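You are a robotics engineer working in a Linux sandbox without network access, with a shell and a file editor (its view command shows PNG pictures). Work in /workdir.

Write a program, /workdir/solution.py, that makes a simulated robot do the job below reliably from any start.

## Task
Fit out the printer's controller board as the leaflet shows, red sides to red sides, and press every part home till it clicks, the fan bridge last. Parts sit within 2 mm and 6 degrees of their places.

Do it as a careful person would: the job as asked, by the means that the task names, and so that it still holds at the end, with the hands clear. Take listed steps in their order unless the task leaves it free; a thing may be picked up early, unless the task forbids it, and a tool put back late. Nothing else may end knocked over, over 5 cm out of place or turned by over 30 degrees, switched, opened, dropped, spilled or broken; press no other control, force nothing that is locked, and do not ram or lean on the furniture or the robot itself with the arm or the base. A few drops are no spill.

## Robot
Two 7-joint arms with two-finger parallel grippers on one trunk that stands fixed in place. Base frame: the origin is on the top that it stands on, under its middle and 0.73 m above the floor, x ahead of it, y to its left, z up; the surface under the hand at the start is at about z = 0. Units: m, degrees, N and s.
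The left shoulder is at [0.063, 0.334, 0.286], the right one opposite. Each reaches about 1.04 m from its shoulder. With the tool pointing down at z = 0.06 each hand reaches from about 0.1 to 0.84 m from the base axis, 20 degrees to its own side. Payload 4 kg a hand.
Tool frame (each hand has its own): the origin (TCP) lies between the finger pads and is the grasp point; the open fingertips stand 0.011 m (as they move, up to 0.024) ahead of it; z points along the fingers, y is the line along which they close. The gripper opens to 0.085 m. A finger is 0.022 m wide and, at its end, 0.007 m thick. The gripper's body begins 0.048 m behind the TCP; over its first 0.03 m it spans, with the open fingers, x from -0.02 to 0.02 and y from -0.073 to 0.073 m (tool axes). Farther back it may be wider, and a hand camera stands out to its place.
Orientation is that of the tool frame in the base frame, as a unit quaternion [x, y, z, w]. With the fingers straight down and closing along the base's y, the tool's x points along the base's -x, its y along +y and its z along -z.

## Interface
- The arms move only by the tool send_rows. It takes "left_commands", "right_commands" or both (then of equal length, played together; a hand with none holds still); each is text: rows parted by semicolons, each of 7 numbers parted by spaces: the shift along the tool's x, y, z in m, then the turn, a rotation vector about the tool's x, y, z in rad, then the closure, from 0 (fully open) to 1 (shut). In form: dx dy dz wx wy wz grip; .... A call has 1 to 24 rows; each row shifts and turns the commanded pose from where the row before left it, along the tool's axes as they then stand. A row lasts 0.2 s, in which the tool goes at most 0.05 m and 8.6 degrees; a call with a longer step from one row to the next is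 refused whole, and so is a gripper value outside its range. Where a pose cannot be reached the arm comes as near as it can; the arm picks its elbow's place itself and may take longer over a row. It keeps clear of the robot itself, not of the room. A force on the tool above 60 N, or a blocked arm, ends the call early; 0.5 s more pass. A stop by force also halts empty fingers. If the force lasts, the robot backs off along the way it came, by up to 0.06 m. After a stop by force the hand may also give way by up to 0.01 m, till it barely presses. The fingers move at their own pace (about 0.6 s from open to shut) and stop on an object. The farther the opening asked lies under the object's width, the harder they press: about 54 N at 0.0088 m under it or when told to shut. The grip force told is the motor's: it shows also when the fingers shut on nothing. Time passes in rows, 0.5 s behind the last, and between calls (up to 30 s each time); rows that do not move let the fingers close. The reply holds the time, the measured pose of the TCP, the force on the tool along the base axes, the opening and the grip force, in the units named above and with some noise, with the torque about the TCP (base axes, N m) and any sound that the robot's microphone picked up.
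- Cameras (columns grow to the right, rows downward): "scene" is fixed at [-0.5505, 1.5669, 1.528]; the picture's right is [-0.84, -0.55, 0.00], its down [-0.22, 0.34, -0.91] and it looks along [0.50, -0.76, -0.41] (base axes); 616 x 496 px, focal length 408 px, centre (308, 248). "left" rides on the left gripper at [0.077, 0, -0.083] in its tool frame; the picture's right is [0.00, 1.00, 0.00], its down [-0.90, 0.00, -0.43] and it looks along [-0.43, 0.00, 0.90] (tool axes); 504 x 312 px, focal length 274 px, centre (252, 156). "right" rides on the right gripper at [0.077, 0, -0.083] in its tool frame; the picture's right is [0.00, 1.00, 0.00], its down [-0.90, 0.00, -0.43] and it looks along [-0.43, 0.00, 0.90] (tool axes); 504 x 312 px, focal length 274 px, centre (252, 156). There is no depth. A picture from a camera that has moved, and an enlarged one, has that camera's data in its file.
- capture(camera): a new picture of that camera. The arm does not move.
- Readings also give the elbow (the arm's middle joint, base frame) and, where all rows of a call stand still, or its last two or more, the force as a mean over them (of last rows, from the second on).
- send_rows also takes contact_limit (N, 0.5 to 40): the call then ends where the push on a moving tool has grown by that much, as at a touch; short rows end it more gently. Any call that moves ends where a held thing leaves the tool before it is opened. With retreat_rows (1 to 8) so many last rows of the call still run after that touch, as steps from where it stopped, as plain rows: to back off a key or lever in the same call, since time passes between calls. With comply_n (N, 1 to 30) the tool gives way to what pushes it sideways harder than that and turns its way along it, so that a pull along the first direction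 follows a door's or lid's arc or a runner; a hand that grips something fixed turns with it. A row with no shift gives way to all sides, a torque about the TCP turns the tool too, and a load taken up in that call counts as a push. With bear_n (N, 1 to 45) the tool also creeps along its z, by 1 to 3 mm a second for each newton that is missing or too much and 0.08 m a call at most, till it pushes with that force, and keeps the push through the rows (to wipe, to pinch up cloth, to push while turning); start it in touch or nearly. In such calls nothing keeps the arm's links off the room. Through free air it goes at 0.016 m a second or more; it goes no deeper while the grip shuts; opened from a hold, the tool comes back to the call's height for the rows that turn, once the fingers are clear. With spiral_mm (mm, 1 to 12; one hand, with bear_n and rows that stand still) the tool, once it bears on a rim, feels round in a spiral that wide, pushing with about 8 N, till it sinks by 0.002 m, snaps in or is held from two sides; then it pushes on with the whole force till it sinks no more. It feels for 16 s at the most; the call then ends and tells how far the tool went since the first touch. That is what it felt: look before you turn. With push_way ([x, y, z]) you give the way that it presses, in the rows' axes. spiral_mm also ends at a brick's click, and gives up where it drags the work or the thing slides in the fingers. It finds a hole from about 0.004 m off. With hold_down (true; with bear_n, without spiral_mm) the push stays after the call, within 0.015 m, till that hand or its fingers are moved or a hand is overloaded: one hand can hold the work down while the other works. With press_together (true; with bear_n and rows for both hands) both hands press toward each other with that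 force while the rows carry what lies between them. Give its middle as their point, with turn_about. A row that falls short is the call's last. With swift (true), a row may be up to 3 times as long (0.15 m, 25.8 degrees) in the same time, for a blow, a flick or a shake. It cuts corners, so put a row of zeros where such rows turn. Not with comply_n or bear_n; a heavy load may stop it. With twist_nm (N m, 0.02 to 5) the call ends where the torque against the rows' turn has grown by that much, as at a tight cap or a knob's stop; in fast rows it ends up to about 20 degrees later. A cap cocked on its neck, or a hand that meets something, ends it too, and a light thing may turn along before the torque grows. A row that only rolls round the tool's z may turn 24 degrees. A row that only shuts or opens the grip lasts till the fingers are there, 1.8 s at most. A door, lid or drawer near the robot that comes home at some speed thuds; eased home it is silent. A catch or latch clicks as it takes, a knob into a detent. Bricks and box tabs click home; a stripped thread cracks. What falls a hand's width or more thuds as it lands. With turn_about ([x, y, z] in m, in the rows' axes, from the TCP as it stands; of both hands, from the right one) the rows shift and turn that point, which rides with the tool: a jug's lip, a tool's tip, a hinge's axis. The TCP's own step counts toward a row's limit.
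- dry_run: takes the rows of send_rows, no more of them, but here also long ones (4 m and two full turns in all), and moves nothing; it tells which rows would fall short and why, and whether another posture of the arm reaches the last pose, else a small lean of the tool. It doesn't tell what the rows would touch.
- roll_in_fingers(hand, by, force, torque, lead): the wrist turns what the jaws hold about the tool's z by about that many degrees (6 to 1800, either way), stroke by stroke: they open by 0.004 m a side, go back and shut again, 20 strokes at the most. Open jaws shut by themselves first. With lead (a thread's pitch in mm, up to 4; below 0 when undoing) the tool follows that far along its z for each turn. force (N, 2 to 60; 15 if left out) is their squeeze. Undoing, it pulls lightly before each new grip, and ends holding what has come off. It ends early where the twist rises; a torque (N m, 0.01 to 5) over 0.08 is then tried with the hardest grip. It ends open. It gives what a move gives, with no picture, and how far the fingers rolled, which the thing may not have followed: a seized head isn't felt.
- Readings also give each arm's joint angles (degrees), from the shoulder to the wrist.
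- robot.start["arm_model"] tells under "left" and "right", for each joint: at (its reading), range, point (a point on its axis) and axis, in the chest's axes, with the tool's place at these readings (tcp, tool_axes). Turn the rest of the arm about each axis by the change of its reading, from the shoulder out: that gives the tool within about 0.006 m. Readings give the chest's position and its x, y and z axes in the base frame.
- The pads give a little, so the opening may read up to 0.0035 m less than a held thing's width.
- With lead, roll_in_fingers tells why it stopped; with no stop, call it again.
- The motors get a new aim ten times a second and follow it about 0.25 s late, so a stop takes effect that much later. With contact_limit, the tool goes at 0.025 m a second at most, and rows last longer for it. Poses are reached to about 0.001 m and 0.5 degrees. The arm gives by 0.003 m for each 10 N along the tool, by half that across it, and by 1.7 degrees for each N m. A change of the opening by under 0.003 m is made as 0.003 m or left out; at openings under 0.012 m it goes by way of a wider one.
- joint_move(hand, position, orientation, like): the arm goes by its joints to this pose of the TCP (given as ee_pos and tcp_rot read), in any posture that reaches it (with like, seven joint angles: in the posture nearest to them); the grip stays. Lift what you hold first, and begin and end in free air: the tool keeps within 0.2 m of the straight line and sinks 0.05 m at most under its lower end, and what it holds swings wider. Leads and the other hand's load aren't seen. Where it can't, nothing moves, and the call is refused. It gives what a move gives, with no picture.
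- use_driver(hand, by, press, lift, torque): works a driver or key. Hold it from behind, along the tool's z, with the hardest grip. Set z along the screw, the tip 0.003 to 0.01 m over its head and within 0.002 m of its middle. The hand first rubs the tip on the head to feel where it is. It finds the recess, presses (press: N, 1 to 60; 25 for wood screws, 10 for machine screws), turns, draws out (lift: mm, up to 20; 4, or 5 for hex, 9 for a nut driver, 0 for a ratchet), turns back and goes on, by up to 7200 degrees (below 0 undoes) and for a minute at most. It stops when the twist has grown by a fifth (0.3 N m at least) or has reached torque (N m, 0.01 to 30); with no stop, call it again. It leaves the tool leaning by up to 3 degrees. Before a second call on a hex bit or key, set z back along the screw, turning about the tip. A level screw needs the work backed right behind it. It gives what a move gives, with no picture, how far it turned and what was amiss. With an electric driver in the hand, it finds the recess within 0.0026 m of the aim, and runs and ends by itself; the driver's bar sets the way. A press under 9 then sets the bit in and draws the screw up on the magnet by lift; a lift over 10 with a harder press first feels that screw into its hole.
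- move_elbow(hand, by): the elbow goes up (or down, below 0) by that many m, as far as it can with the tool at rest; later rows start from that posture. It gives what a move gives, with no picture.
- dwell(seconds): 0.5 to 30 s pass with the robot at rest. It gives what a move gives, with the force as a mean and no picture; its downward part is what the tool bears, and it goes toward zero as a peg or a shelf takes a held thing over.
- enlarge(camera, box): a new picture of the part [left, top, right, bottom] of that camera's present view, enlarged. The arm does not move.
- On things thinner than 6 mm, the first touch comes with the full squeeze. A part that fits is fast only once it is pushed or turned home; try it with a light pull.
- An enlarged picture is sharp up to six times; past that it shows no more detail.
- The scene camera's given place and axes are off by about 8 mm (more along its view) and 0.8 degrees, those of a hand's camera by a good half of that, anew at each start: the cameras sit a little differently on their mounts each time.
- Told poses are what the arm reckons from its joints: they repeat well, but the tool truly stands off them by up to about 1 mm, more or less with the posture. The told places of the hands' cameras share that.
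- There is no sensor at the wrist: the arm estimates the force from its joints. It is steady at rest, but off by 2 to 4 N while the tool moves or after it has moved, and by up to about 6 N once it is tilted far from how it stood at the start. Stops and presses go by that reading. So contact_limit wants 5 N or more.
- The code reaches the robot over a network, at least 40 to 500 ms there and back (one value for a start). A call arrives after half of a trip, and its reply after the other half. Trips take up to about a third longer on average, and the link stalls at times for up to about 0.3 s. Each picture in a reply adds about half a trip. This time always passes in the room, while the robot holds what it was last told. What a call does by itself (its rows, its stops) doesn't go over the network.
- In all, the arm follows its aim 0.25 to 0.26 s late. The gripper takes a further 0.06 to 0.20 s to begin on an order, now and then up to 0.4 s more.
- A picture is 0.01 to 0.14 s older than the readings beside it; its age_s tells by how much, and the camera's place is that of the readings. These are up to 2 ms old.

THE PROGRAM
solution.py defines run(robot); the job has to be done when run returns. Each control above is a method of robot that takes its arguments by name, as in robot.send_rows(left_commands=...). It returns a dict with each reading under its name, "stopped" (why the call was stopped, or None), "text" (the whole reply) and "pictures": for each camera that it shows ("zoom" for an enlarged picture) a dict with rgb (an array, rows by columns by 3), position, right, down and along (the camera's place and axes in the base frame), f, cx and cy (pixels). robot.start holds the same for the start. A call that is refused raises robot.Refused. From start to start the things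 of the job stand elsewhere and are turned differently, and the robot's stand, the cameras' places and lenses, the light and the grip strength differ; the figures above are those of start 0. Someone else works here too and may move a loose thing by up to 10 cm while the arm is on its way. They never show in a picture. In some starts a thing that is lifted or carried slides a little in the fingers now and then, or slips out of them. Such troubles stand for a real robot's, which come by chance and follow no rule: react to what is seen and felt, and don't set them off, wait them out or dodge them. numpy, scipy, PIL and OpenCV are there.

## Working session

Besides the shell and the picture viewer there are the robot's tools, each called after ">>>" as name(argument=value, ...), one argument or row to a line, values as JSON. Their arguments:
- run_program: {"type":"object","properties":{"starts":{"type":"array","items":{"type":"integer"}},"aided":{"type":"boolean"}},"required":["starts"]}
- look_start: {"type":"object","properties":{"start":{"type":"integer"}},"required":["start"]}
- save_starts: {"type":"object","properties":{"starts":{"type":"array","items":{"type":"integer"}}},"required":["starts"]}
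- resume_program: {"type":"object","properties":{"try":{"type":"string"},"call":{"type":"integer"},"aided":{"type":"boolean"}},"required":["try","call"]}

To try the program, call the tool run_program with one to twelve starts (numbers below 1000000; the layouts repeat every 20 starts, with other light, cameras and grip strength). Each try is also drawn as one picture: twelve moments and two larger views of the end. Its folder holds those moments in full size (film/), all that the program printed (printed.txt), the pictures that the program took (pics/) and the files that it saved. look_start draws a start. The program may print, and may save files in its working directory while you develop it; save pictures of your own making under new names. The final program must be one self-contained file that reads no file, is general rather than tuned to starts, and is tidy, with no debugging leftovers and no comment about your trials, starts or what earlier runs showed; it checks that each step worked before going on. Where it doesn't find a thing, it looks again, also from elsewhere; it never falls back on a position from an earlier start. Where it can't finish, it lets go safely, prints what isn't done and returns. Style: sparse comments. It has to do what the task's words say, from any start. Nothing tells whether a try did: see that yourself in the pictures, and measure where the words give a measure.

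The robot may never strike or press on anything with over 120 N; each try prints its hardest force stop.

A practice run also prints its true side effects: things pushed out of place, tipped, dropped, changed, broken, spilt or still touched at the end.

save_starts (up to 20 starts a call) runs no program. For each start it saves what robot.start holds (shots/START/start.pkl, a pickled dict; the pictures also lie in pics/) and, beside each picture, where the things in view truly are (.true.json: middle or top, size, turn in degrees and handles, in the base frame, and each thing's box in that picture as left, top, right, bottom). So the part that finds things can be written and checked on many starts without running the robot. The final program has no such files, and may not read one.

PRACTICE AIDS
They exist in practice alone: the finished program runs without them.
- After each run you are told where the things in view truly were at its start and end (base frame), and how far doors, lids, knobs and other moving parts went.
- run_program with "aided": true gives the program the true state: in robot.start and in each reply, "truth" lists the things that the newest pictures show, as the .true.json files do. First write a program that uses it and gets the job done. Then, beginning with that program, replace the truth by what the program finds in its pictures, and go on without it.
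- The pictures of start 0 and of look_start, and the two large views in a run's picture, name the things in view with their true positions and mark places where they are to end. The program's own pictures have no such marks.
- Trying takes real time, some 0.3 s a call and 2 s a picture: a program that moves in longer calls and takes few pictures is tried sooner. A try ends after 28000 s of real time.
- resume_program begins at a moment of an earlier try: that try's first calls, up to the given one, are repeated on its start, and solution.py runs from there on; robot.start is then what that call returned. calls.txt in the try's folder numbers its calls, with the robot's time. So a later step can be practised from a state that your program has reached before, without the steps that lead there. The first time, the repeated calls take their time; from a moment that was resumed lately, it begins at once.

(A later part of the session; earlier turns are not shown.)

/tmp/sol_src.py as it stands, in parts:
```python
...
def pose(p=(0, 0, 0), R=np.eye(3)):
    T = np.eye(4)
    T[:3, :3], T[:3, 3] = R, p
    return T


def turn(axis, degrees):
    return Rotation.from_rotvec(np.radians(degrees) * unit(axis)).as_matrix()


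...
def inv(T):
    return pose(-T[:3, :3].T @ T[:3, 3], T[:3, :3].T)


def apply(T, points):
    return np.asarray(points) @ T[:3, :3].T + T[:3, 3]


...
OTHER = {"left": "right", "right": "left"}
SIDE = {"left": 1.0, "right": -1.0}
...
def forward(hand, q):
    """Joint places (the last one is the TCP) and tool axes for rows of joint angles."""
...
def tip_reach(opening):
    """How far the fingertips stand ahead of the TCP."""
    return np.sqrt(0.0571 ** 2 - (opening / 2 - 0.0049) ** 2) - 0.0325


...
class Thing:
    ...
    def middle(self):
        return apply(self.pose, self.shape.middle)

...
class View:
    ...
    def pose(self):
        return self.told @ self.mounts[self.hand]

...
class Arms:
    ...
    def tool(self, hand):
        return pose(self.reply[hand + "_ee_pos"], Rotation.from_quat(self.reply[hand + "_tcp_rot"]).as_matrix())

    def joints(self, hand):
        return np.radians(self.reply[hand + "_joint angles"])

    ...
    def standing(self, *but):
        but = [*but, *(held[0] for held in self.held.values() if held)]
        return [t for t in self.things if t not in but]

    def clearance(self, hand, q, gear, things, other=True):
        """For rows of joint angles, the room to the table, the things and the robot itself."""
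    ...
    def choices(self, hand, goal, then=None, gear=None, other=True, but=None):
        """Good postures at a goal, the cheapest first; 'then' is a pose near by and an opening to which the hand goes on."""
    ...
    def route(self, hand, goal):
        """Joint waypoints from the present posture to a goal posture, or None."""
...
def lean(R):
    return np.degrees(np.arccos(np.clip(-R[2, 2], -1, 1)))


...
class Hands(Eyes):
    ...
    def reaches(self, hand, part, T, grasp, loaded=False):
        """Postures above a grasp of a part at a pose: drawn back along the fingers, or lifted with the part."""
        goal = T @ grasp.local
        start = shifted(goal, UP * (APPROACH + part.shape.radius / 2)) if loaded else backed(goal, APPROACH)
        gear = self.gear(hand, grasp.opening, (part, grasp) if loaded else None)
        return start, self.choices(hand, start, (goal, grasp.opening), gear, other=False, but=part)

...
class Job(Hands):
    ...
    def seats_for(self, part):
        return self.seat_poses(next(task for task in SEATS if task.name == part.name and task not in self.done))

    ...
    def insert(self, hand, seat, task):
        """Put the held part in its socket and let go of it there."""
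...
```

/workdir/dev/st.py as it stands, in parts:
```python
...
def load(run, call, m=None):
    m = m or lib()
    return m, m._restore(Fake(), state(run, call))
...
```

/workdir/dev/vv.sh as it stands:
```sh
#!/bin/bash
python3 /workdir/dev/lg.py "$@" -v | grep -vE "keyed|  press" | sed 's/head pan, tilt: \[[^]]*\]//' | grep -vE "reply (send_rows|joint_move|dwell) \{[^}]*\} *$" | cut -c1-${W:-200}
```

```bash
cd /workdir && cat > /tmp/fg.py <<'E'
import pickle,sys,re,glob,numpy as np
sys.path.insert(0,'/workdir/dev'); import st
m=st.lib()
np.set_printoptions(precision=1,suppress=True,linewidth=200)
for d in sorted(sum((glob.glob(f'/workdir/runs/{r}_*') for r in sys.argv[1:]),[])):
    S={}
    with open(d+'/states.pkl','rb') as f:
        while True:
            try: n,s=pickle.load(f); S[n]=s
            except EOFError: break
    L=open(d+'/log.txt').read().splitlines()
    for i,l in enumerate(L):
        g=re.match(r'\[(\d+) .*\] grip (\w+) ([\d.]+) ([\d.]+) ([\d.]+) (.*)',l)
        if not g: continue
        n,h,w,o,F=int(g[1]),g[2],float(g[3]),float(g[4]),float(g[5])
        if not(abs(w-0.0185)<0.0005 or F<5): continue
        r=S[n-1]['reply']; T=m.pose(r[h+'_ee_pos'],m.Rotation.from_quat(r[h+'_tcp_rot']).as_matrix())
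        ps=[(nm,t['pose']) for nm,k,t in S[n-1]['things'] if t['loose']]
        nm,P=min(ps,key=lambda p:np.linalg.norm(p[1][:3,3]-T[:3,3]))
        tips=np.array([(x,y*(w/2),m.tip_reach(w)) for x in(-.011,.011) for y in(-1,1)])
        print(d[-11:],n,nm[:6],h[0],'OK ' if F>5 else 'BAD',w,o,F,'z',[round(S[k]['reply'][h+'_ee_pos'][2]*1000,1) for k in(n-2,n-1,n)],'tips z',m.apply(T,tips)[:,2]*1000,'in part',m.apply(m.inv(P)@T,(0,0,m.tip_reach(w)))*1000,'Fz',r[h+'_wrist_force'][2],S[n]['reply'][h+'_wrist_force'][2])
E
python3 /tmp/fg.py 019 020 021 | cut -c1-190
```

```text
/020_start0 765 red fu l OK  0.0182 0.0182 16.1 z [49.8, 33.0, 33.1] tips z [ 6.5  6.5 12.3 12.3] in part [  0.4 -11.4   9.4] Fz 1.3 1.4
/020_start0 856 blue f r OK  0.0189 0.0186 16.4 z [43.1, 24.2, 25.2] tips z [-0.8 -0.9  0.5  0.5] in part [-0.2  2.7 13.1] Fz 5.4 5.2
/020_start0 887 blue f l OK  0.0182 0.0182 16.7 z [43.8, 24.6, 25.0] tips z [ 1.   0.7 -0.3 -0.6] in part [ 0.6 -1.9  1.6] Fz 5.7 7.4
/020_start1 476 red fu l OK  0.0182 0.0184 21.3 z [45.4, 24.7, 25.2] tips z [ 1.   1.1 -0.4 -0.4] in part [-0.6  3.   2.3] Fz 2.7 4.3
/020_start1 555 blue f r OK  0.0189 0.0187 22.3 z [25.6, 26.5, 26.5] tips z [4.8 4.9 0.3 0.4] in part [-0.2  0.2  6.9] Fz 1.0 1.0
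/020_start1 582 blue f r OK  0.0182 0.0184 21.4 z [24.3, 25.2, 25.2] tips z [1.3 1.3 0.3 0.3] in part [-0.3 -1.7  1. ] Fz 1.8 1.8
020_start13 621 red fu r BAD 0.0182 0.0151 1.9 z [24.6, 25.6, 27.7] tips z [0.6 0.4 2.  1.9] in part [-0.3  0.7  0.9] Fz 0.2 4.1
020_start13 646 red fu l OK  0.0182 0.0185 18.5 z [24.2, 25.3, 25.3] tips z [0.3 0.3 1.5 1.5] in part [ 0.  -1.3  1. ] Fz 1.9 1.7
020_start13 743 red fu r OK  0.0182 0.0185 22.4 z [24.3, 25.4, 25.3] tips z [1.6 1.5 0.5 0.4] in part [0.3 0.9 1.8] Fz -1.2 -1.1
020_start13 819 blue f r OK  0.0182 0.0185 22.5 z [24.3, 25.4, 25.5] tips z [1.6 1.6 0.4 0.4] in part [0.7 1.2 1.4] Fz 1.2 1.2
020_start13 928 blue f r OK  0.0182 0.0185 18.1 z [24.4, 25.9, 25.8] tips z [2.2 2.2 0.8 0.8] in part [-0.  -0.4  1.2] Fz -0.2 -0.1
020_start19 579 red fu r OK  0.0182 0.0184 19.7 z [24.3, 25.4, 25.3] tips z [1.4 1.6 0.4 0.5] in part [ 0.5 -0.9  1.6] Fz 1.3 1.5
020_start19 693 blue f r OK  0.0182 0.0184 19.7 z [24.6, 25.5, 25.5] tips z [1.8 1.7 0.5 0.4] in part [-0.9 -0.9  1.1] Fz 1.8 1.9
021_start10 486 red fu r OK  0.0182 0.0185 17.6 z [24.4, 25.3, 25.2] tips z [1.4 1.5 0.3 0.4] in part [0.2 0.7 1.8] Fz 1.4 1.5
021_start10 728 plug l BAD 0.021 0.0185 0.1 z [47.6, 28.9, 29.0] tips z [4.6 4.5 4.6 4.6] in part [-0.4 -1.8  0.9] Fz 1.2 1.1
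021_start15 521 red fu l OK  0.0182 0.0183 16.3 z [24.4, 25.4, 25.5] tips z [1.7 1.8 0.2 0.3] in part [ 0.1 -0.6  1.1] Fz -0.1 -0.4
021_start15 607 blue f l OK  0.0189 0.0191 16.3 z [43.3, 26.4, 27.0] tips z [10.   9.8 -0.2 -0.4] in part [ 0.2 -1.8  6.7] Fz 4.0 6.5
021_start15 643 blue f l OK  0.0182 0.0183 16.8 z [24.5, 25.2, 25.1] tips z [1.4 1.3 0.3 0.2] in part [ 0.7 -2.1  2.4] Fz -1.1 -1.1
021_start15 692 blue f l OK  0.0182 0.0183 16.1 z [45.0, 24.2, 24.7] tips z [ 0.4  0.3 -0.7 -0.8] in part [0.4 3.3 1.3] Fz 3.1 3.3
021_start17 504 red fu r OK  0.0182 0.0184 17.2 z [24.7, 25.9, 25.9] tips z [2.2 2.2 0.8 0.8] in part [ 0.1 -1.2  1.2] Fz 2.2 2.5
021_start17 600 red fu r OK  0.0182 0.0184 16.6 z [24.4, 25.6, 25.6] tips z [1.8 1.8 0.6 0.6] in part [-0.5 -1.5  1.8] Fz 1.1 1.0
021_start17 650 red fu l OK  0.0182 0.0184 17.1 z [24.8, 25.7, 25.7] tips z [1.9 1.8 0.7 0.7] in part [-0.7  1.8  1.3] Fz -0.1 0.0
021_start17 1523 blue f r OK  0.0182 0.0184 17.0 z [24.8, 25.8, 25.9] tips z [2.  2.  0.8 0.8] in part [0.1 1.8 2. ] Fz 1.5 1.1
/021_start2 2232 red fu r OK  0.0189 0.0189 17.7 z [24.3, 25.5, 25.5] tips z [1.7 1.7 0.5 0.6] in part [-0.2  1.5 13.9] Fz 0.9 1.0
/021_start2 2262 red fu l OK  0.0182 0.0183 18.0 z [24.0, 25.1, 25.1] tips z [1.2 1.3 0.1 0.2] in part [ 0.4 -1.3  1.7] Fz -0.1 -0.2
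/021_start2 2339 blue f r OK  0.0182 0.0189 17.8 z [58.4, 38.5, 39.1] tips z [13.5 12.4 16.2 15.1] in part [-0.   3.4 -0.7] Fz 4.6 4.0
/021_start2 2370 blue f l OK  0.0182 0.0183 17.4 z [24.1, 24.9, 24.9] tips z [ 1.  1. -0. -0.] in part [-0.2  2.3  1.5] Fz 0.1 0.1
/021_start2 2473 blue f l BAD 0.0182 0.0135 0.4 z [24.6, 25.7, 28.0] tips z [2.  1.7 0.9 0.6] in part [0.9 1.3 1.5] Fz -0.3 0.8
/021_start2 2501 blue f l OK  0.0182 0.0183 18.0 z [24.3, 25.2, 25.2] tips z [0.4 0.3 1.3 1.2] in part [-0.3  0.8  1.3] Fz 1.0 0.5
/021_start3 447 red fu r OK  0.0182 0.0184 19.4 z [24.1, 25.3, 25.3] tips z [1.5 1.6 0.2 0.3] in part [0.2 1.2 2.2] Fz 0.6 0.6
/021_start3 541 blue f r OK  0.0182 0.0184 20.4 z [37.9, 38.8, 38.8] tips z [12.2 12.4 18.2 18.4] in part [-0.6  0.6  3. ] Fz 0.3 0.4
/021_start3 571 blue f r OK  0.0182 0.0184 19.9 z [24.1, 25.1, 25.1] tips z [1.4 1.4 0.  0. ] in part [-0.3 -0.9  1.5] Fz -1.8 -1.7
/021_start3 789 blue f l OK  0.0182 0.0184 18.9 z [44.5, 24.1, 24.6] tips z [ 0.3  0.3 -0.9 -0.9] in part [0.1 3.  0.8] Fz 2.4 3.5
/021_start3 892 blue f l BAD 0.0182 0.0139 0.2 z [45.0, 24.3, 24.8] tips z [ 0.5  0.5 -0.7 -0.7] in part [ 0.3 -2.4  1.6] Fz 3.8 4.8
/021_start3 996 blue f l OK  0.0182 0.0184 20.4 z [42.9, 24.4, 24.7] tips z [ 0.7  0.5 -0.5 -0.7] in part [-1.1 -2.4  0.6] Fz 1.2 2.4
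/021_start3 1175 relay r BAD 0.022 0.0184 0.0 z [55.9, 37.5, 39.3] tips z [13.  13.  13.4 13.4] in part [-0.3 -5.  18.4] Fz -0.9 3.1
/021_start3 1198 relay l BAD 0.022 0.0192 0.1 z [55.7, 38.2, 39.7] tips z [13.4 13.5 14.5 14.5] in part [-0.8 -5.4 19. ] Fz -2.0 1.7
/021_start3 1439 relay r BAD 0.022 0.0184 0.0 z [54.9, 41.7, 41.7] tips z [17.3 17.3 17.6 17.5] in part [ 0.4 -9.1 18.5] Fz 0.2 0.2
/021_start3 1546 relay l BAD 0.022 0.0187 0.0 z [54.6, 43.4, 43.4] tips z [18.9 18.9 19.4 19.3] in part [  0.2 -11.2  19.6] Fz -1.8 -1.8
/021_start3 1865 relay r BAD 0.022 0.0187 0.1 z [56.5, 41.3, 41.4] tips z [17.  16.9 17.2 17.1] in part [ 0.2 -8.8 19. ] Fz -0.3 0.1
```

```bash
cd /workdir && grep -E "^\[(28[7-9]|29[5-8]) " runs/021_start2/log.txt | cut -c1-220; grep -E "^\[(34[4-6]|121[12]|1220|1221|143[5-9]|154[2-6]) " runs/021_start3/log.txt | cut -c1-260; grep -E "^\[(355[0-9]|356[0-5]) " runs/021_start2/log.txt | cut -c1-220; grep -h -i "refus" runs/021_start3/calls.txt | head; dev/vv.sh 021_start10 715 760
```

```text
[287 529s] keyed 341.5278 260.9558
[287 529s] #14 inspect blue driver 0.74 change [-0.835  0.007  1.229  0.479  0.072 -1.752]
[287 529s] aside blue driver [0.161 0.388 0.012] 2.8136 right 0.0203 0.0263 2.7061
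[289 535s] TROUBLE no way for the right arm
[295 554s] keyed 292.851 215.3196
[295 554s] #15 inspect blue driver 0.77 change [-0.098 -0.161 -0.162 -0.702 -0.04   2.024]
[295 554s] plan blue driver [0.16  0.388 0.012] 9.2 right 0.0203 0.0293 2.1643 True
[298 560s] TROUBLE no way for the right arm
[344 757s] keyed 366.7398 252.0943
[344 757s] #26 inspect gold driver 0.84 change [ 1.364 -0.921  0.244 -0.14  -0.342 -0.086]
[344 757s] plan gold driver [0.196 0.247 0.007] 5.1 right 0.0203 0.0293 12.7289 True
[346 766s] TROUBLE no way for the right arm
[1211 2561s] keyed 323.9388 10.2511
[1211 2561s] #77 inspect relay 0.76 change [-0.039 -0.109 -3.114 -0.013  1.944  0.74 ]
[1211 2561s] aside relay [0.021 0.068 0.009] 1.9778 right 0.022 0.031 26.7962
[1212 2565s] TROUBLE no way for the right arm
[1220 2586s] keyed 297.6827 -6.8306
[1220 2586s] #78 inspect relay 0.76 change [ 0.058  0.219  0.091  0.287  0.104 -1.137]
[1220 2586s] aside relay [0.021 0.067 0.008] 2.127 right 0.022 0.031 27.9355
[1221 2590s] TROUBLE no way for the right arm
[1439 3064s] grip right 0.022 0.0184 0.0 [-0.407 -0.49  -3.961]
[1546 3346s] grip left 0.022 0.0187 0.0 [-0.292  0.554 -6.002]
[3561 5190s] spot [0.274 0.259 0.005] red 0.57 [0.37 0.27 0.26 0.07 0.05 0.02] red fuse 0.2718 15.692
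[3561 5190s] spot [0.29  0.259 0.005] red 0.38 [0.14 0.11 0.1  0.1  0.04 0.02] red fuse 0.4826 9.4947
[3561 5190s] spot [0.246 0.259 0.005] red 0.33 [0.35 0.21 0.17 0.07 0.04 0.06] red fuse 0.5113 12.002
[3561 5190s] spot [0.23  0.259 0.005] red 0.31 [0.1  0.09 0.09 0.05 0.07 0.02] red fuse 0.4857 8.0362
[3561 5190s] spot [0.304 0.259 0.005] red 0.3 [0.12 0.1  0.1  0.11 0.06 0.02] red fuse 0.4932 9.0787
[3561 5190s] spot [0.26  0.257 0.005] red 0.29 [0.44 0.37 0.27 0.05 0.03 0.02] red fuse 0.7921 21.8659
[3561 5190s] spot [0.264 0.273 0.021] red 0.23 [0.33 0.01 0.   0.   0.   0.  ] red fuse 0.205 -22.9627
[3561 5190s] spot [ 0.282 -0.009  0.005] gold 0.21 [0.52 0.   0.01 0.   0.3 ] stick 0.3522 14.0728
[3561 5190s] spot [0.286 0.019 0.032] gold 0.2 [0.5 0.  0.  0.  0. ] relay 0.0739 -5.8623
[3561 5190s] spot [0.21  0.259 0.005] red 0.19 [0.09 0.07 0.07 0.04 0.1  0.04] red fuse 0.4791 8.1719
[3561 5190s] spot [0.254 0.283 0.032] red 0.19 [0.35 0.   0.   0.   0.   0.  ] red fuse 0.0985 -35.5839
[3561 5190s] spot [0.284 0.193 0.005] purple 0.19 [0.03 0.27 0.   0.   0.02] blue driver 0.2857 -9.7018
[3561 5190s] spot [0.228 0.283 0.032] red 0.18 [0.33 0.   0.   0.   0.   0.  ] red fuse 0.084 -37.4429
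[3561 5190s] spot [0.188 0.369 0.005] gold 0.18 [0.16 0.36 0.14 0.12 0.  ] stick 0.2396 -6.327
[3561 5190s] spot [0.284 0.391 0.005] gold 0.17 [0.4  0.29 0.06 0.1  0.43] relay 0.136 -16.6013
[3561 5190s] spot [0.202 0.371 0.021] gold 0.16 [0.   0.34 0.03 0.   0.  ] relay 0.1682 -10.8941
[3561 5190s] spot [ 0.336 -0.009  0.005] gold 0.15 [0.5  0.02 0.06 0.   0.47] stick 0.2472 3.0962
[3561 5190s] spot [0.238 0.273 0.021] red 0.15 [0.4  0.01 0.   0.   0.   0.02] red fuse 0.3023 -23.3282
[3561 5190s] spot [0.188 0.415 0.005] gold 0.15 [0.08 0.32 0.02 0.14 0.  ] relay 0.1728 -3.4627
[3561 5190s] spot [0.336 0.009 0.021] gold 0.14 [0.5 0.  0.  0.  0. ] relay 0.1556 -0.0761
[3561 5190s] spot [0.202 0.415 0.021] gold 0.14 [0.  0.3 0.  0.  0. ] relay 0.0968 -12.6584
[3561 5190s] #112 survey [('leaflet', [544, 161, 107], 20), ('holder', [285, -15, 8], 0), ('holder', [229, 391, 8], 0), ('bridge', [76, 158, 22], 0)]
[3561 5190s] TROUBLE no blue driver is to be seen
[3563 5233s] TROUBLE the right arm cannot make way
[3565 5249s]   reply send_rows {'contact_limit': 10} right hand out of reach, approached as far as the arm can: row 3 (row 3: joint 5, 6 at its end (1 is at the shoulder); short by 0.008 m and 0.0 degrees)
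[3565 5249s] TROUBLE the right arm cannot make way
716 #61 inspect plug 0.8 change [ 0.7 1.3 -0.4 -0.2 -0.2 179.8]
716 plan plug [ 0.295 -0.327 0.006] 4.3 left 0.021 0.03 0.1307 True
724 #62 pick plug 0.9 change [-0.5 -0.1 -0.6 0.1 0.0 -0.0]
728 grip left 0.021 0.0185 0.1 [-0.251 -0.384 0.664]
730 TROUBLE the left hand did not get hold of the plug
741 #63 inspect plug 0.0 change [ 7.4 -2.0 2.5 16.0 -81.9 -75.4]
741 TROUBLE the plug is not where it was
```

```bash
cd /workdir && cat > /tmp/carry.py <<'E'
import pickle,sys,re,glob,numpy as np
sys.path.insert(0,'/workdir/dev'); import st
m=st.lib()
np.set_printoptions(precision=0,suppress=True,linewidth=200)
H=[]
for d in sorted(sum((glob.glob(f'/workdir/runs/{r}_*') for r in sys.argv[1:]),[])):
    S={}
    with open(d+'/states.pkl','rb') as f:
        while True:
            try: n,s=pickle.load(f); S[n]=s
            except EOFError: break
    out=[]
    for h in m.HANDS:
        top=0;length=0;xs=[]
        for n in sorted(S)[:-1]:
            if n+1 not in S: continue
            if S[n]['held'][h]:
                a,b=(np.radians(S[k]['reply'][h+'_joint angles']) for k in(n,n+1))
                P=m.forward(h,a+(b-a)*np.linspace(0,1,20)[:,None])[0][:,-1]
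                top=max(top,P[:,2].max()); length+=np.linalg.norm(np.diff(P,axis=0),axis=1).sum(); xs+=list(P[:,0])
            elif top:
                out.append((n,h[0],round(top*100),round(length*100),round(min(xs)*100),round(max(xs)*100))); H.append(top); top=0;length=0;xs=[]
    print(d[-11:],' '.join(f'{t}/{l}' +(f'[{a},{b}]' if a<4 or b>42 else '') for n,h,t,l,a,b in sorted(out)))
print(np.percentile(np.array(H)*100,[10,25,50,75,90,97,100]))
E
python3 /tmp/carry.py 020 021
```

```text
/020_start0 26/90[7,45] 15/38 18/64 17/51 12/35 15/22 20/50 13/13 13/24 13/28 13/24 11/58 16/32 16/48 22/91 10/51 31/59 23/58 13/33 28/70 11/32 13/37 13/46 17/31
/020_start1 23/45[29,43] 12/27 25/62 22/54[25,43] 16/51 18/16 17/47 19/30 17/30 25/81 14/38 10/26 13/34 13/31 18/56 13/27 17/30 16/32 14/42 17/46
020_start13 18/38 17/28 30/60 13/66 15/40 13/22 14/57 17/29 21/35 10/32 12/27 15/39 15/9 13/13 12/48 13/18 19/28 19/34 12/35 13/24 13/42 17/28
020_start19 20/47 15/32 12/21 24/58[29,46] 16/44 17/40 11/23 12/36 12/23 20/37 18/39 17/32 42/92 11/39 28/56 13/55 19/28 22/55 12/30 14/44 17/57
021_start10 20/55 27/41 22/58 18/37 17/40 12/32 16/58 16/43 18/48 12/44 18/42 19/67 13/36 14/27 18/38 13/64 14/36 14/43 17/48
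021_start15 24/77 14/27 17/53 18/37 15/38 35/114[30,45] 38/100[29,53] 10/39 17/43 23/46 11/38 14/44 26/48 21/93 20/43 18/52 19/60 25/53 10/21 34/75 16/63 13/45 17/29
021_start17 15/34 14/36 27/60 14/28 19/46 14/40 16/58 18/57 19/39 10/39 10/7 32/120 38/66[34,64] 17/34 26/39 29/56 36/67 10/25 15/44 16/25 14/42
/021_start2 19/62 16/61 33/37 12/30 13/68 24/45 10/35 22/99[19,44] 17/49 10/36 11/18 22/61 11/41 11/10 17/32 20/60 10/27 21/39 17/30 17/51 21/59 18/48 13/48
/021_start3 14/46 13/29 18/38 13/24 24/49 18/39 16/47 13/31 16/25 17/31 16/39 16/69 13/0 10/8 20/32 22/37 14/30 24/50 18/36 14/43
[12. 13. 16. 19. 25. 33. 42.]
```

```bash
cd /workdir && cat > /tmp/t2.py <<'E'
import sys; sys.path.insert(0,'/workdir/dev'); import st, numpy as np, time
m=st.lib()
m.debug=lambda *a:None
for run,call,name,near,seats in (('021_start2',288,'blue driver',(.16,.388),0),('021_start3',345,'gold driver',(.196,.247),1),('021_start3',1212,'relay',(.02,.07),0)):
    _,j=st.load(run,call,m)
    p=min([t for t in j.things if t.name==name],key=lambda t:np.linalg.norm(t.middle[:2]-near))
    if call==1212: 
        pass
    plan=j.plan(p,p.pose,j.seats_for(p) if seats else ())
    print(run,plan.cost,plan.hand,m.lean(p.pose@plan.grasp.local))
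    h=plan.hand
    start,post=j.reaches(h,p,p.pose,plan.grasp)
    print(' now',np.degrees(j.joints(h)),'other',np.degrees(j.joints(m.OTHER[h])),j.tool(m.OTHER[h])[:3,3])
    for c,q in post[:4]:
        gear=j.gear(h)
        t=time.time(); r=j.route(h,q)
        print('  ',round(c,1),np.degrees(q).round(),'clear',j.clearance(h,q,gear,j.standing()),j.clearance(h,q,gear,j.standing(),False),r and len(r),round(time.time()-t,1))
E
python3 /tmp/t2.py
```

```text
021_start2 2.8136452095741906 right 2.706063236709657
 now [-41.6   5.4   5.4  96.5  -0.6  78.3 137. ] other [ -43.     5.     3.9   96.9   -0.5   77.8 -133.1] [0.3   0.58  0.331]
   8.3 [83. 73.  0. 17.  2. 87. -8.] clear [-0.027] [0.012] 2 0.0
   9.5 [ 81.  74. -15.  17.  17.  88. -11.] clear [-0.024] [0.012] 2 0.0
   9.9 [-101.  -74.  165.   18.   17.   87.   -9.] clear [-0.026] [0.012] None 0.2
   10.3 [-103.  -75.  149.   19.   32.   87.  -12.] clear [-0.023] [0.012] None 0.2
021_start3 5.092655311633149 right 12.728867580991922
 now [17.1  9.8 75.  98.4 -9.6 79.1 59.5] other [ -42.7    5.3    4.    96.6   -0.3   78.2 -133.3] [0.3  0.58 0.33]
   5.1 [  82.   57.   -0.   57.   10.   75. -136.] clear [-0.012] [0.015] 2 0.0
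   5.5 [  89.   58.   18.   57.   -5.   75. -127.] clear [-0.012] [0.015] 2 0.0
   6.1 [  96.   60.   35.   58.  -20.   76. -119.] clear [-0.012] [0.015] 2 0.0
   6.2 [  75.   59.  -17.   56.   24.   77. -144.] clear [-0.012] [0.015] 3 0.0
021_start3 1.3322023051026746 right 11.797322894167143
 now [  74.2   52.6    1.    73.5  -18.6   88.7 -150.1] other [-43.    5.2   3.6  96.8  -0.1  78.  136.6] [0.3  0.58 0.33]
   2.3 [94. 38. -0. 96. -1. 58. -5.] clear [0.031] [0.031] 1 0.0
   3.0 [ 79.  40. -23.  96.  15.  59. -20.] clear [0.031] [0.031] 2 0.0
   3.4 [109.  39.  23.  97. -17.  60.  10.] clear [0.018] [0.018] 1 0.0
   3.8 [ 68.  46. -43.  95.  30.  64. -33.] clear [0.031] [0.031] 2 0.0
```

```bash
cd /workdir && cat > /tmp/t3.py <<'E'
import sys; sys.path.insert(0,'/workdir/dev'); import st, numpy as np, time
m=st.lib()
m.debug=lambda *a:None
for call in (3561,3562,3563,3564,3566,3586):
    _,j=st.load('021_start2',call,m)
    for h in m.HANDS:
        q=j.joints(h); gear=j.gear(h)
        print(call,h,np.degrees(q).round(),j.tool(h)[:3,3],j.tool(h)[:3,2],'clear',j.clearance(h,q,gear,j.standing()),j.clearance(h,q,gear,j.standing(),False),j.clearance(h,q,gear,[],False))
_,j=st.load('021_start2',3563,m)
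for hand in m.HANDS:
  spot = np.array([0.3, 0.58 * m.SIDE[hand], 0.33])
  goals = [m.pose(spot, m.turn(m.UP, a) @ m.DOWN) for a in range(0, 360, 45)]
  ways = sorted(((cost, q, T) for T in goals for cost, q in j.choices(hand, T)[:2]), key=lambda w: w[0])
  for c,q,T in ways[:6]: print(hand,round(c,1),np.degrees(q).round(),j.route(hand,q) is not None)
E
python3 /tmp/t3.py; sed -n '3555,3570p' runs/021_start2/calls.txt
```

```text
3561 left [-44.   5.   3.  96.  -0.  78. 137.] [0.3  0.58 0.33] [-0.    -0.006 -1.   ] clear [0.062] [0.195] [0.195]
3561 right [ 135.   50.   31.   63. -158.  -94.   70.] [-0.015  0.173  0.264] [ 0.765 -0.056 -0.641] clear [0.021] [0.021] [0.021]
3562 left [-44.   5.   3.  96.  -0.  78. 137.] [0.3  0.58 0.33] [-0.    -0.006 -1.   ] clear [0.062] [0.195] [0.195]
3562 right [ 134.   47.   32.   58. -157. -100.   74.] [-0.015  0.173  0.314] [ 0.765 -0.058 -0.641] clear [0.013] [0.013] [0.013]
3563 left [-44.   5.   3.  96.  -0.  78. 137.] [0.3  0.58 0.33] [-0.    -0.006 -1.   ] clear [0.067] [0.195] [0.195]
3563 right [ 133.   46.   31.   51. -155. -106.   78.] [-0.016  0.173  0.364] [ 0.765 -0.056 -0.641] clear [0.004] [0.004] [0.004]
3564 left [-44.   5.   3.  96.  -0.  78. 137.] [0.3  0.58 0.33] [-0.    -0.006 -1.   ] clear [0.074] [0.195] [0.195]
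3564 right [ 132.   46.   33.   42. -154. -114.   84.] [-0.017  0.173  0.414] [ 0.765 -0.056 -0.641] clear [-0.003] [-0.003] [-0.003]
3566 left [-44.   5.   3.  96.  -0.  78. 137.] [0.3  0.58 0.33] [-0.    -0.006 -1.   ] clear [0.077] [0.195] [0.195]
3566 right [ 136.   51.   66.   32. -174. -118.  101.] [-0.015  0.171  0.463] [ 0.768 -0.047 -0.638] clear [0.022] [0.022] [0.022]
3586 left [-44.   5.   3.  96.  -0.  78. 137.] [0.3  0.58 0.33] [-0.    -0.006 -1.   ] clear [0.091] [0.195] [0.195]
3586 right [ 138.   46.   74.   29. -174. -118.  109.] [-0.     0.157  0.534] [ 0.785  0.041 -0.618] clear [0.007] [0.007] [0.007]
left 0.5 [-46.   5.  -0.  97.   0.  78. 136.] True
left 0.7 [-46.   5.  -0.  97.   0.  78.  91.] True
left 0.9 [-46.   5.  -0.  97.   0.  78.  46.] True
left 1.1 [-46.   5.  -0.  97.   0.  78.   1.] True
left 1.3 [-46.   5.  -0.  97.   0.  78. -44.] True
left 1.5 [-46.   5.  -0.  97.   0.  78. -89.] True
right 6.5 [  65.  -20.   91.   98. -159.  -82.   68.] False
right 6.6 [  65.  -20.   91.   98. -159.  -82.  113.] False
right 6.7 [  65.  -20.   91.   98. -159.  -82.   23.] False
right 6.8 [  65.  -20.   91.   98. -159.  -82.  158.] False
right 6.9 [  65.  -20.   91.   98. -159.  -82.  -22.] False
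right 7.0 [  69.  -33.   79.   98. -147.  -89.   98.] False
3555 5191.2 s enlarge
3556 5191.4 s enlarge
3557 5191.6 s enlarge
3558 5191.8 s enlarge
3559 5192.0 s enlarge
3560 5192.1 s enlarge
3561 5192.3 s enlarge
3562 5225.4 s send_rows
3563 5233.4 s send_rows
3564 5241.1 s send_rows
3565 5248.8 s send_rows
3566 5254.8 s send_rows
3567 5261.1 s send_rows
3568 5267.0 s send_rows
3569 5273.1 s send_rows
3570 5280.1 s send_rows
```

```bash
cd /workdir && ls runs/021_start2/pics | wc -l; ls runs/021_start2/film; python3 - <<'E'
import cv2,numpy as np,glob,json
a=cv2.imread('/workdir/runs/021_start2/film.png'); b=cv2.imread('/workdir/runs/021_start17/film.png')
cv2.imwrite('/workdir/pics/v.png',np.vstack([a[600:],b[600:]]))
E
cat dev/f_colour.py | sed -n 1,127p
```

```text
4148
00_0s.png
01_91s.png
02_224s.png
03_552s.png
04_961s.png
05_1339s.png
06_1840s.png
07_2535s.png
08_3287s.png
09_4059s.png
10_4740s.png
11_5331s.png

# ---------------------------------------------------------------- finding things by their colours

HUES = {"red": (1, 11), "orange": (26, 8), "gold": (46, 13), "green": (128, 26), "blue": (223, 16), "purple": (277, 22)}
LEVEL = np.array([1, 1, 0, 0, 0, 1])


def ramp(x, zero, one):
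    return np.clip((x - zero) / (one - zero), 0, 1)


def table_pixels(rgb):
    pixels = rgb[::2, ::2].reshape(-1, 3) + 1.0
    plain = pixels[(np.ptp(pixels, axis=1) < 0.25 * pixels.max(1)) & (pixels.min(1) > 50) & (pixels.max(1) < 200)]
    return plain if len(plain) > 100 else np.full((1, 3), 150.0)


def white_balance(rgb):
    plain = table_pixels(rgb)
    return 1 / np.median(plain / plain.mean(1)[:, None], axis=0)


def memberships(rgb):
    """How well each pixel passes for each colour, allowing for glare and shade, and for the bare table."""
    top, low = rgb.max(2), rgb.min(2)
    hue = cv2.cvtColor(rgb, cv2.COLOR_RGB2HSV)[..., 0]
    vivid = ramp((top - low) / (top + 25), 0.09, 0.24)
    plain, dark, bright = 1 - vivid, ramp(top, 60, 25), ramp(low, 185, 220)
    m = {name: vivid * np.exp(-0.5 * (((hue - mean + 180) % 360 - 180) / width) ** 2) for name, (mean, width) in HUES.items()}
    m["navy"] = np.maximum(plain, np.minimum(2 * m["blue"], 1) * ramp(top - low, 135, 95))
    for name in HUES:
        m[name] = np.maximum(np.minimum(1.3 * m[name], 1), plain * np.maximum(0.65 * bright, 0.5 * dark))
    m["white"] = plain * (0.5 * ramp(top, 50, 100) + 0.5 * ramp(top, 150, 200))
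    m["grey"] = plain * (0.5 + 0.5 * ramp(top, 50, 90))
    m["black"] = np.maximum(dark, plain * (0.5 * ramp(top, 230, 170) + 0.5 * ramp(top, 110, 60)))
    m["metal"] = np.maximum(plain, 0.7)
    m["pin"] = np.maximum(m["gold"], 0.9 * plain)
    m["any"] = np.ones_like(top)
    return np.array([m[name] for name in COLOURS]), plain * (1 - bright) * (1 - 0.5 * dark)


class Scan:
    """What a view, or a window of it round a point, shows beyond the table and the things already known."""

    def __init__(self, view, things=(), point=None, half=0.03):
        self.view, self.eye, self.trust = view, view.pose[:3, 3], 1.0
        low, high, self.cell = np.zeros(2, int), view.size, 0.0016
        scale = view.f / np.linalg.norm(self.eye - (self.eye * [1, 1, 0] if point is None else point))
        if point is not None:
            low, high = (np.clip(view.project(point) + s * half * scale, 0, view.size).astype(int) for s in (-1, 1))
            self.cell = half / 70
        self.step = max(1, int(self.cell * scale + 0.5))
        self.corner, self.size, self.cell = low, (high - low) // self.step, self.step / scale
        high = low + self.size * self.step
        small = cv2.resize(view.rgb[low[1]:high[1], low[0]:high[0]], tuple(self.size), interpolation=cv2.INTER_AREA)
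        self.rgb = np.float32(small * view.gain * (150 / np.median(table_pixels(small)) if point is None else 1))
        self.member, self.known = memberships(self.rgb)
        self.rays = np.float32(view.rays((np.indices(self.size).T + 0.5) * self.step + low - 0.5))
        self.depth, self.maps = np.full(small.shape[:2], 9, np.float32), {}
        for shape, T in view.fingers + [(t.shape, t.pose) for t in things]:
            self.add(shape, T)

    def cells(self, pixels):
        return (pixels + 0.5 - self.corner) / self.step

    def add(self, shape, T):
        margin = int(np.ceil(1.1 * MM / self.cell))
        cells = self.cells(self.view.project(apply(T, shape.corners)))
        x0, y0, x1, y1 = np.clip(np.r_[cells.min(0) - margin, cells.max(0) + margin + 1], 0, np.tile(self.size, 2)).astype(int)
        if x0 == x1 or y0 == y1:
            return
        box = np.s_[y0:y1, x0:x1]
        hits = shape.cast(apply(inv(T), self.eye), self.rays[box].reshape(-1, 3) @ T[:3, :3]).reshape(-1, y1 - y0, x1 - x0)
        colours = np.where(np.isfinite(hits.min(0)), np.array([COLOURS.index(c) for c in shape.colours])[hits.argmin(0)], -1)
        for c in np.unique(colours[colours >= 0]):
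            near = cv2.dilate(np.uint8(colours == c), np.ones((2 * margin + 1,) * 2))
            self.known[box] = np.maximum(self.known[box], near * self.member[c][box])
        self.depth[box], self.maps = np.minimum(self.depth[box], hits.min(0)), {}

    def unexplained(self, point, hue):
        extra = np.maximum(self.member[COLOURS.index(hue)] - np.maximum(self.known, self.member[COLOURS.index("orange")]), 0)
        u, v = np.clip(self.cells(self.view.project(point)), 0, self.size - 1).astype(int)
        return cv2.GaussianBlur(extra, (0, 0), 3 * MM / self.cell)[v, u]

    def evidence(self, shape, blur):
        maps, done = self.maps.setdefault(blur, (np.zeros(self.member.shape, np.float32), set()))
        for c in {COLOURS.index(name) for name in shape.colours} - done:
            maps[c] = cv2.GaussianBlur(self.member[c] - np.maximum(self.known, 0.5), (0, 0), max(0.3, blur * MM / self.cell))
            done.add(c)
        return maps

    def score(self, shape, poses, blur, count):
        """Area (mm2) in which a shape at each pose would explain the picture, less that in which it would not."""
        if len(poses) > 500:
            return np.concatenate([self.score(shape, poses[i:i + 500], blur, count) for i in range(0, len(poses), 500)])
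        toward = np.einsum("nji,nj->ni", poses[:, :3, :3], self.eye - poses[:, :3, 3]) - shape.middle
        keys, which = np.unique((toward @ DIRECTIONS.T).argmax(1), return_inverse=True)
        points, colours, area = (np.array(a)[which] for a in zip(*(shape.look(k, count) for k in keys)))
        relative = inv(self.view.pose) @ poses
        Q = points @ relative[:, :3, :3].transpose(0, 2, 1) + relative[:, None, :3, 3]
        cells = self.cells(self.view.f * Q[..., :2] / np.maximum(Q[..., 2:], 0.01) + self.view.centre)
        u, v = (np.clip(cells[..., k], 0, self.size[k] - 1).astype(int) for k in (0, 1))
        seen = (np.abs(cells[..., 0] - u) < 1.5) & (np.abs(cells[..., 1] - v) < 1.5) & (Q[..., 2] < self.depth[v, u] + 0.004)
        return (self.evidence(shape, blur)[colours, v, u] * seen).sum(1) * area * self.trust


def search(shape, poses, scans, stages, random, free=1, count=100, settle=None):
    """Hill climbing from many poses; stages are (kept, tries, mm, degrees). Gives poses and scores, the best first."""
    def rate(candidates, blur):
        return sum(scan.score(shape, candidates, blur, count) for scan in scans)

    for kept, tries, mm, degrees in stages:
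        blur = 1.0 if mm > 1.5 else 0.3
        scores = rate(poses, blur)
        poses = poses[np.argsort(-scores)[:kept]]
        steps = random.normal(size=(len(poses), tries, 6)) * np.repeat([mm * MM, np.radians(degrees)], 3) * free
        steps *= np.linspace(0, 1.3, tries)[:, None] ** 0.5
        moved = np.repeat(poses[:, None], tries, 1)
        middle = moved[..., :3, :3] @ shape.middle + moved[..., :3, 3] + steps[..., :3]
        moved[..., :3, :3] = Rotation.from_rotvec(steps[..., 3:].reshape(-1, 3)).as_matrix().reshape(len(poses), tries, 3, 3) @ moved[..., :3, :3]
        moved[..., :3, 3] = middle - moved[..., :3, :3] @ shape.middle
        moved = settle(moved.reshape(-1, 4, 4)) if settle else moved.reshape(-1, 4, 4)
        scores = rate(moved, blur).reshape(len(poses), tries)
        poses, scores = moved[np.arange(len(poses)) * tries + scores.argmax(1)], scores.max(1)
    order = np.argsort(-scores)
    return poses[order], scores[order]
```

View /workdir/pics/v.png

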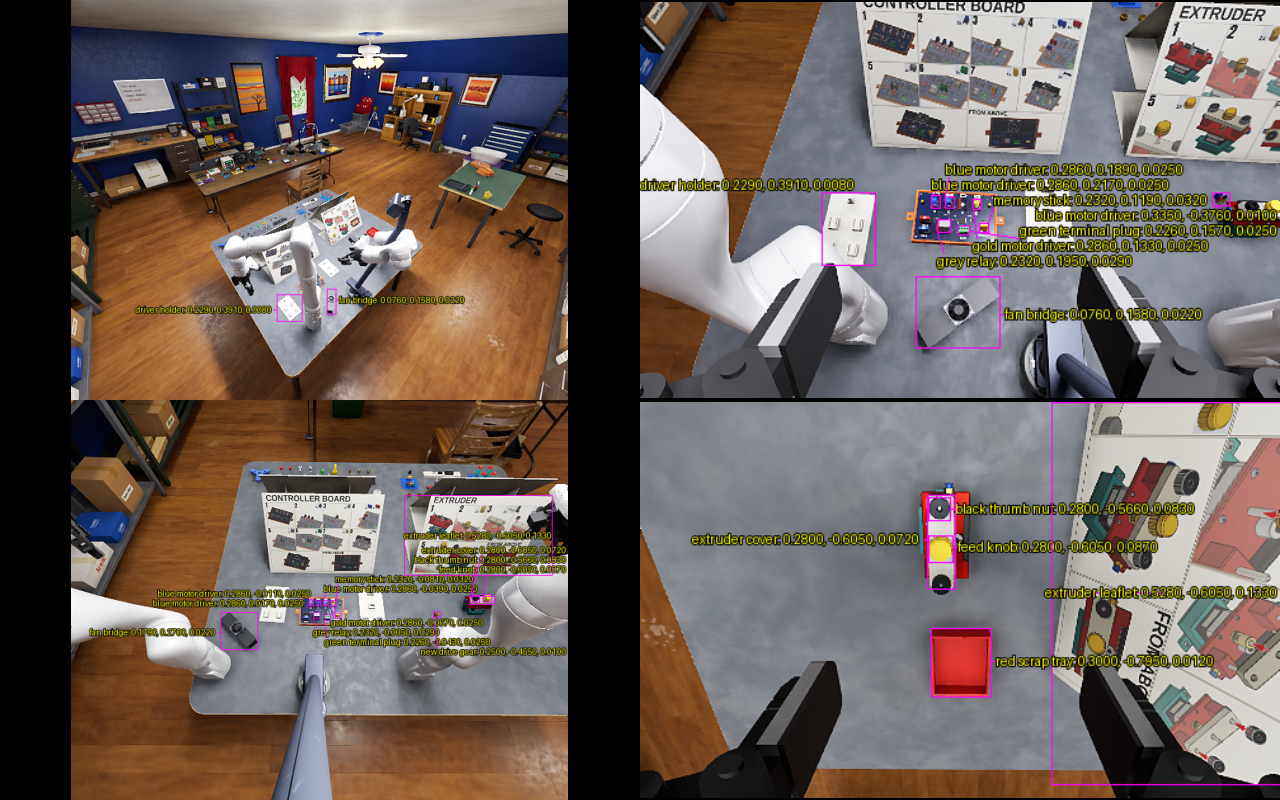

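```bash
cd /workdir && ls runs/021_start17/pics | head -8; cat runs/021_start17/pics/$(ls runs/021_start17/pics | grep json | sed -n 5p); cat > /tmp/top.py <<'E'
import cv2,numpy as np,glob,json,sys
def top(run,yb):
    X,Y=np.meshgrid(np.arange(0.8,-0.3,-0.002),yb+np.arange(0.6,-1.0,-0.002),indexing='ij'); P=np.dstack([X,Y,0*X])
    st=[]
    fs=sorted(glob.glob(f'/workdir/runs/{run}/pics/*.json'))
    for f in fs:
        if 'zoom' in f or 'scene' in f or 'true' in f: continue
        c=json.load(open(f))
        if c['position'][2]<0.35: continue
        if len(st)>=60: break
        if np.random.rand()<0.8: continue
        im=cv2.imread(f[:-5]+'.png'); D=P-c['position']; z=D@c['along']
        u=c['cx']+c['f']*(D@c['right'])/z; v=c['cy']+c['f']*(D@c['down'])/z
        w=cv2.remap(im,np.float32(u),np.float32(v),1).astype(np.float32); w[(z<0)|(u<1)|(u>502)|(v<1)|(v>200)]=np.nan; st.append(w)
    im=np.uint8(np.nan_to_num(np.nanmedian(st,0)))
    for x in np.arange(-0.2,0.8,0.1): cv2.putText(im,f'{x:.1f}',(0,int((0.8-x)/0.002)+4),0,.4,(0,255,255))
    for y in np.arange(-0.9,0.6,0.1): cv2.putText(im,f'|{y:.1f}',(int((0.6-y)/0.002)-2,540),0,.4,(0,255,255))
    return im
cv2.imwrite('/workdir/pics/v.png',np.hstack([top('021_start17',-0.025),top('021_start2',0.175)]))
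E
python3 /tmp/top.py 2>&1 | tail -3
```

```text
000_left.json
000_left.png
000_right.json
000_right.png
000_scene.json
000_scene.png
007_right.json
007_right.png
{"position": [0.2503, -0.225, 0.4813], "right": [0.0006, 1.0, -0.0003], "down": [1.0, -0.0006, -0.006], "along": [-0.006, -0.0003, -1.0], "f": 547.7, "cx": 504.0, "cy": 312.0, "age_s": 0.104}>  - img is not a numpy array, neither a scalar
>  - Expected Ptr<cv::UMat> for argument 'img'
```

View /workdir/pics/v.png

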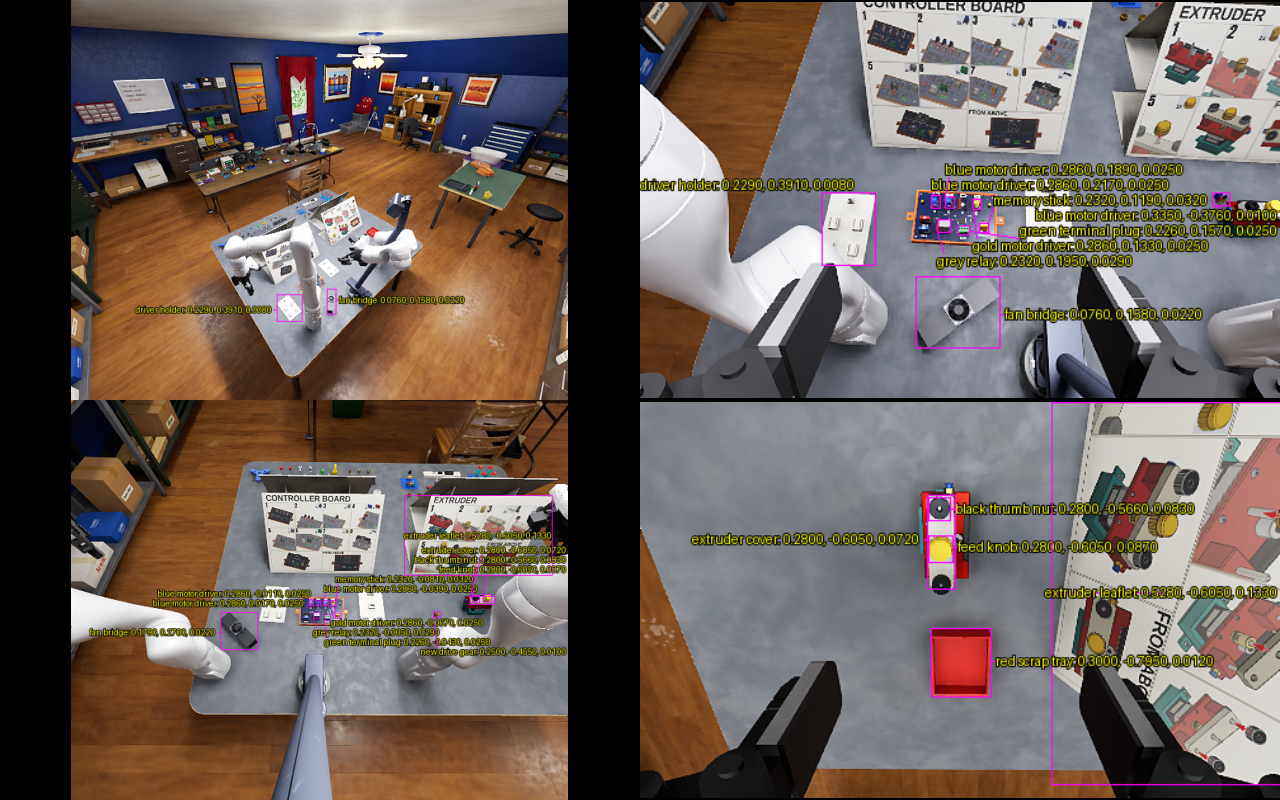

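```bash
cd /workdir && sed -i "s/if c\['position'\]\[2\]<0.35: continue/if c['position'][2]<0.3 or c['f']>700: continue/; s/if len(st)>=60/if len(st)>=110/; s/<0.8: continue/<0.5: continue/; s/(v>200)/(v>310)/" /tmp/top.py && sed -i "s/for f in fs:/for f in fs[:1500]:/" /tmp/top.py && python3 /tmp/top.py 2>&1 | tail -3
```

```text
>  - img is not a numpy array, neither a scalar
>  - Expected Ptr<cv::UMat> for argument 'img'
```

View /workdir/pics/v.png

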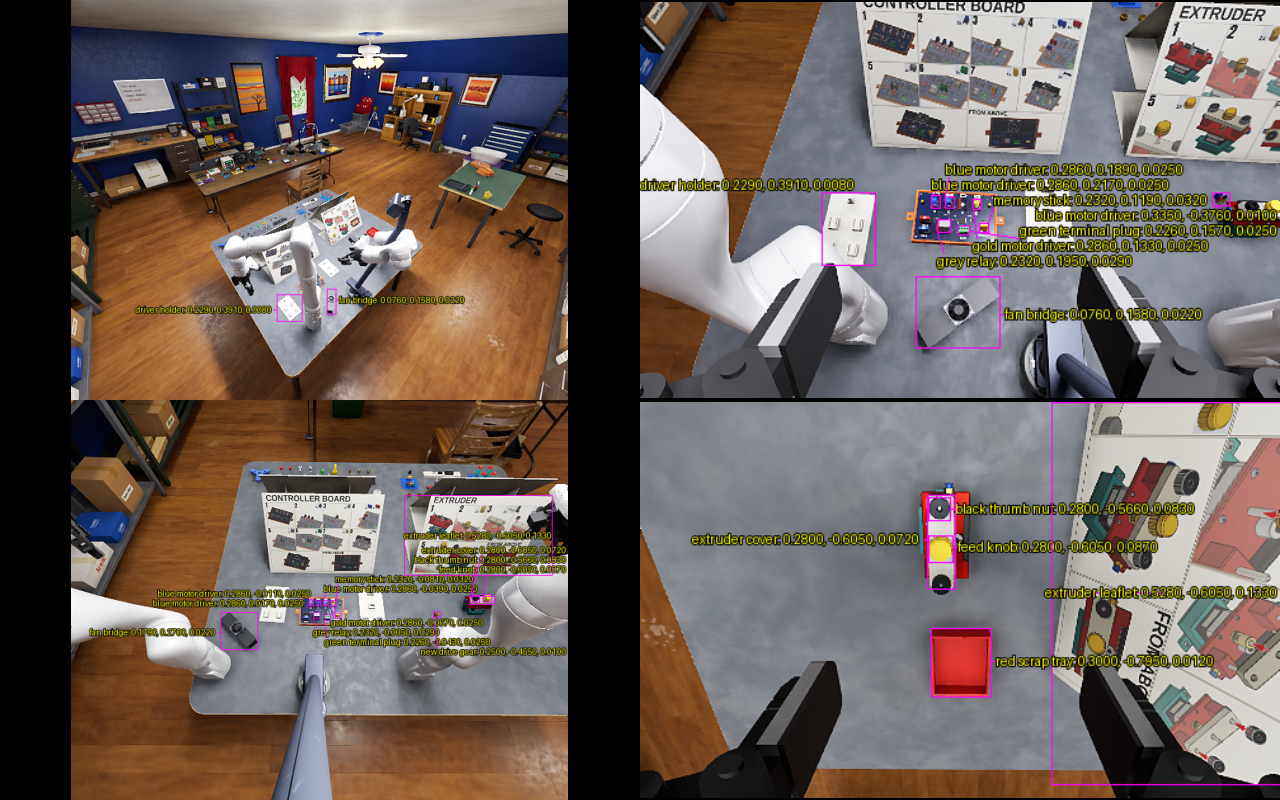

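```bash
cd /workdir && ls runs/021_start17/pics | sed -n '9,24p' | tr '\n' ' '; sed -i "s/if 'zoom' in f or 'scene' in f/if 'scene' in f/" /tmp/top.py && python3 /tmp/top.py 2>&1 | tail -3; ls -la pics/v.png
```

```text
011_zoom.json 011_zoom.png 012_zoom.json 012_zoom.png 013_zoom.json 013_zoom.png 014_zoom.json 014_zoom.png 018_zoom.json 018_zoom.png 019_zoom.json 019_zoom.png 020_zoom.json 020_zoom.png 021_zoom.json 021_zoom.png -rw-r--r-- 1 agent agent 1430291 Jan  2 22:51 pics/v.png
```

```bash
cd /workdir && rm pics/v.png; python3 /tmp/top.py; echo rc $?; ls -la pics/v.png
```

```text
rc 137bash:  4222 Killed                     python3 /tmp/top.py
ls: cannot access 'pics/v.png': No such file or directory
```

```bash
cd /workdir && sed -i "s/0.002/0.003/g; s/>=110/>=60/; s/,540)/,360)/" /tmp/top.py && sed -i "s/np.nanmedian(st,0)/np.stack([np.nanmedian([s[...,k] for s in st],0) for k in range(3)],2)/" /tmp/top.py && python3 /tmp/top.py 2>/dev/null; echo rc $?; ls -la pics/v.png
```

```text
rc 0
-rw-r--r-- 1 agent agent 585609 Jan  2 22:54 pics/v.png
```

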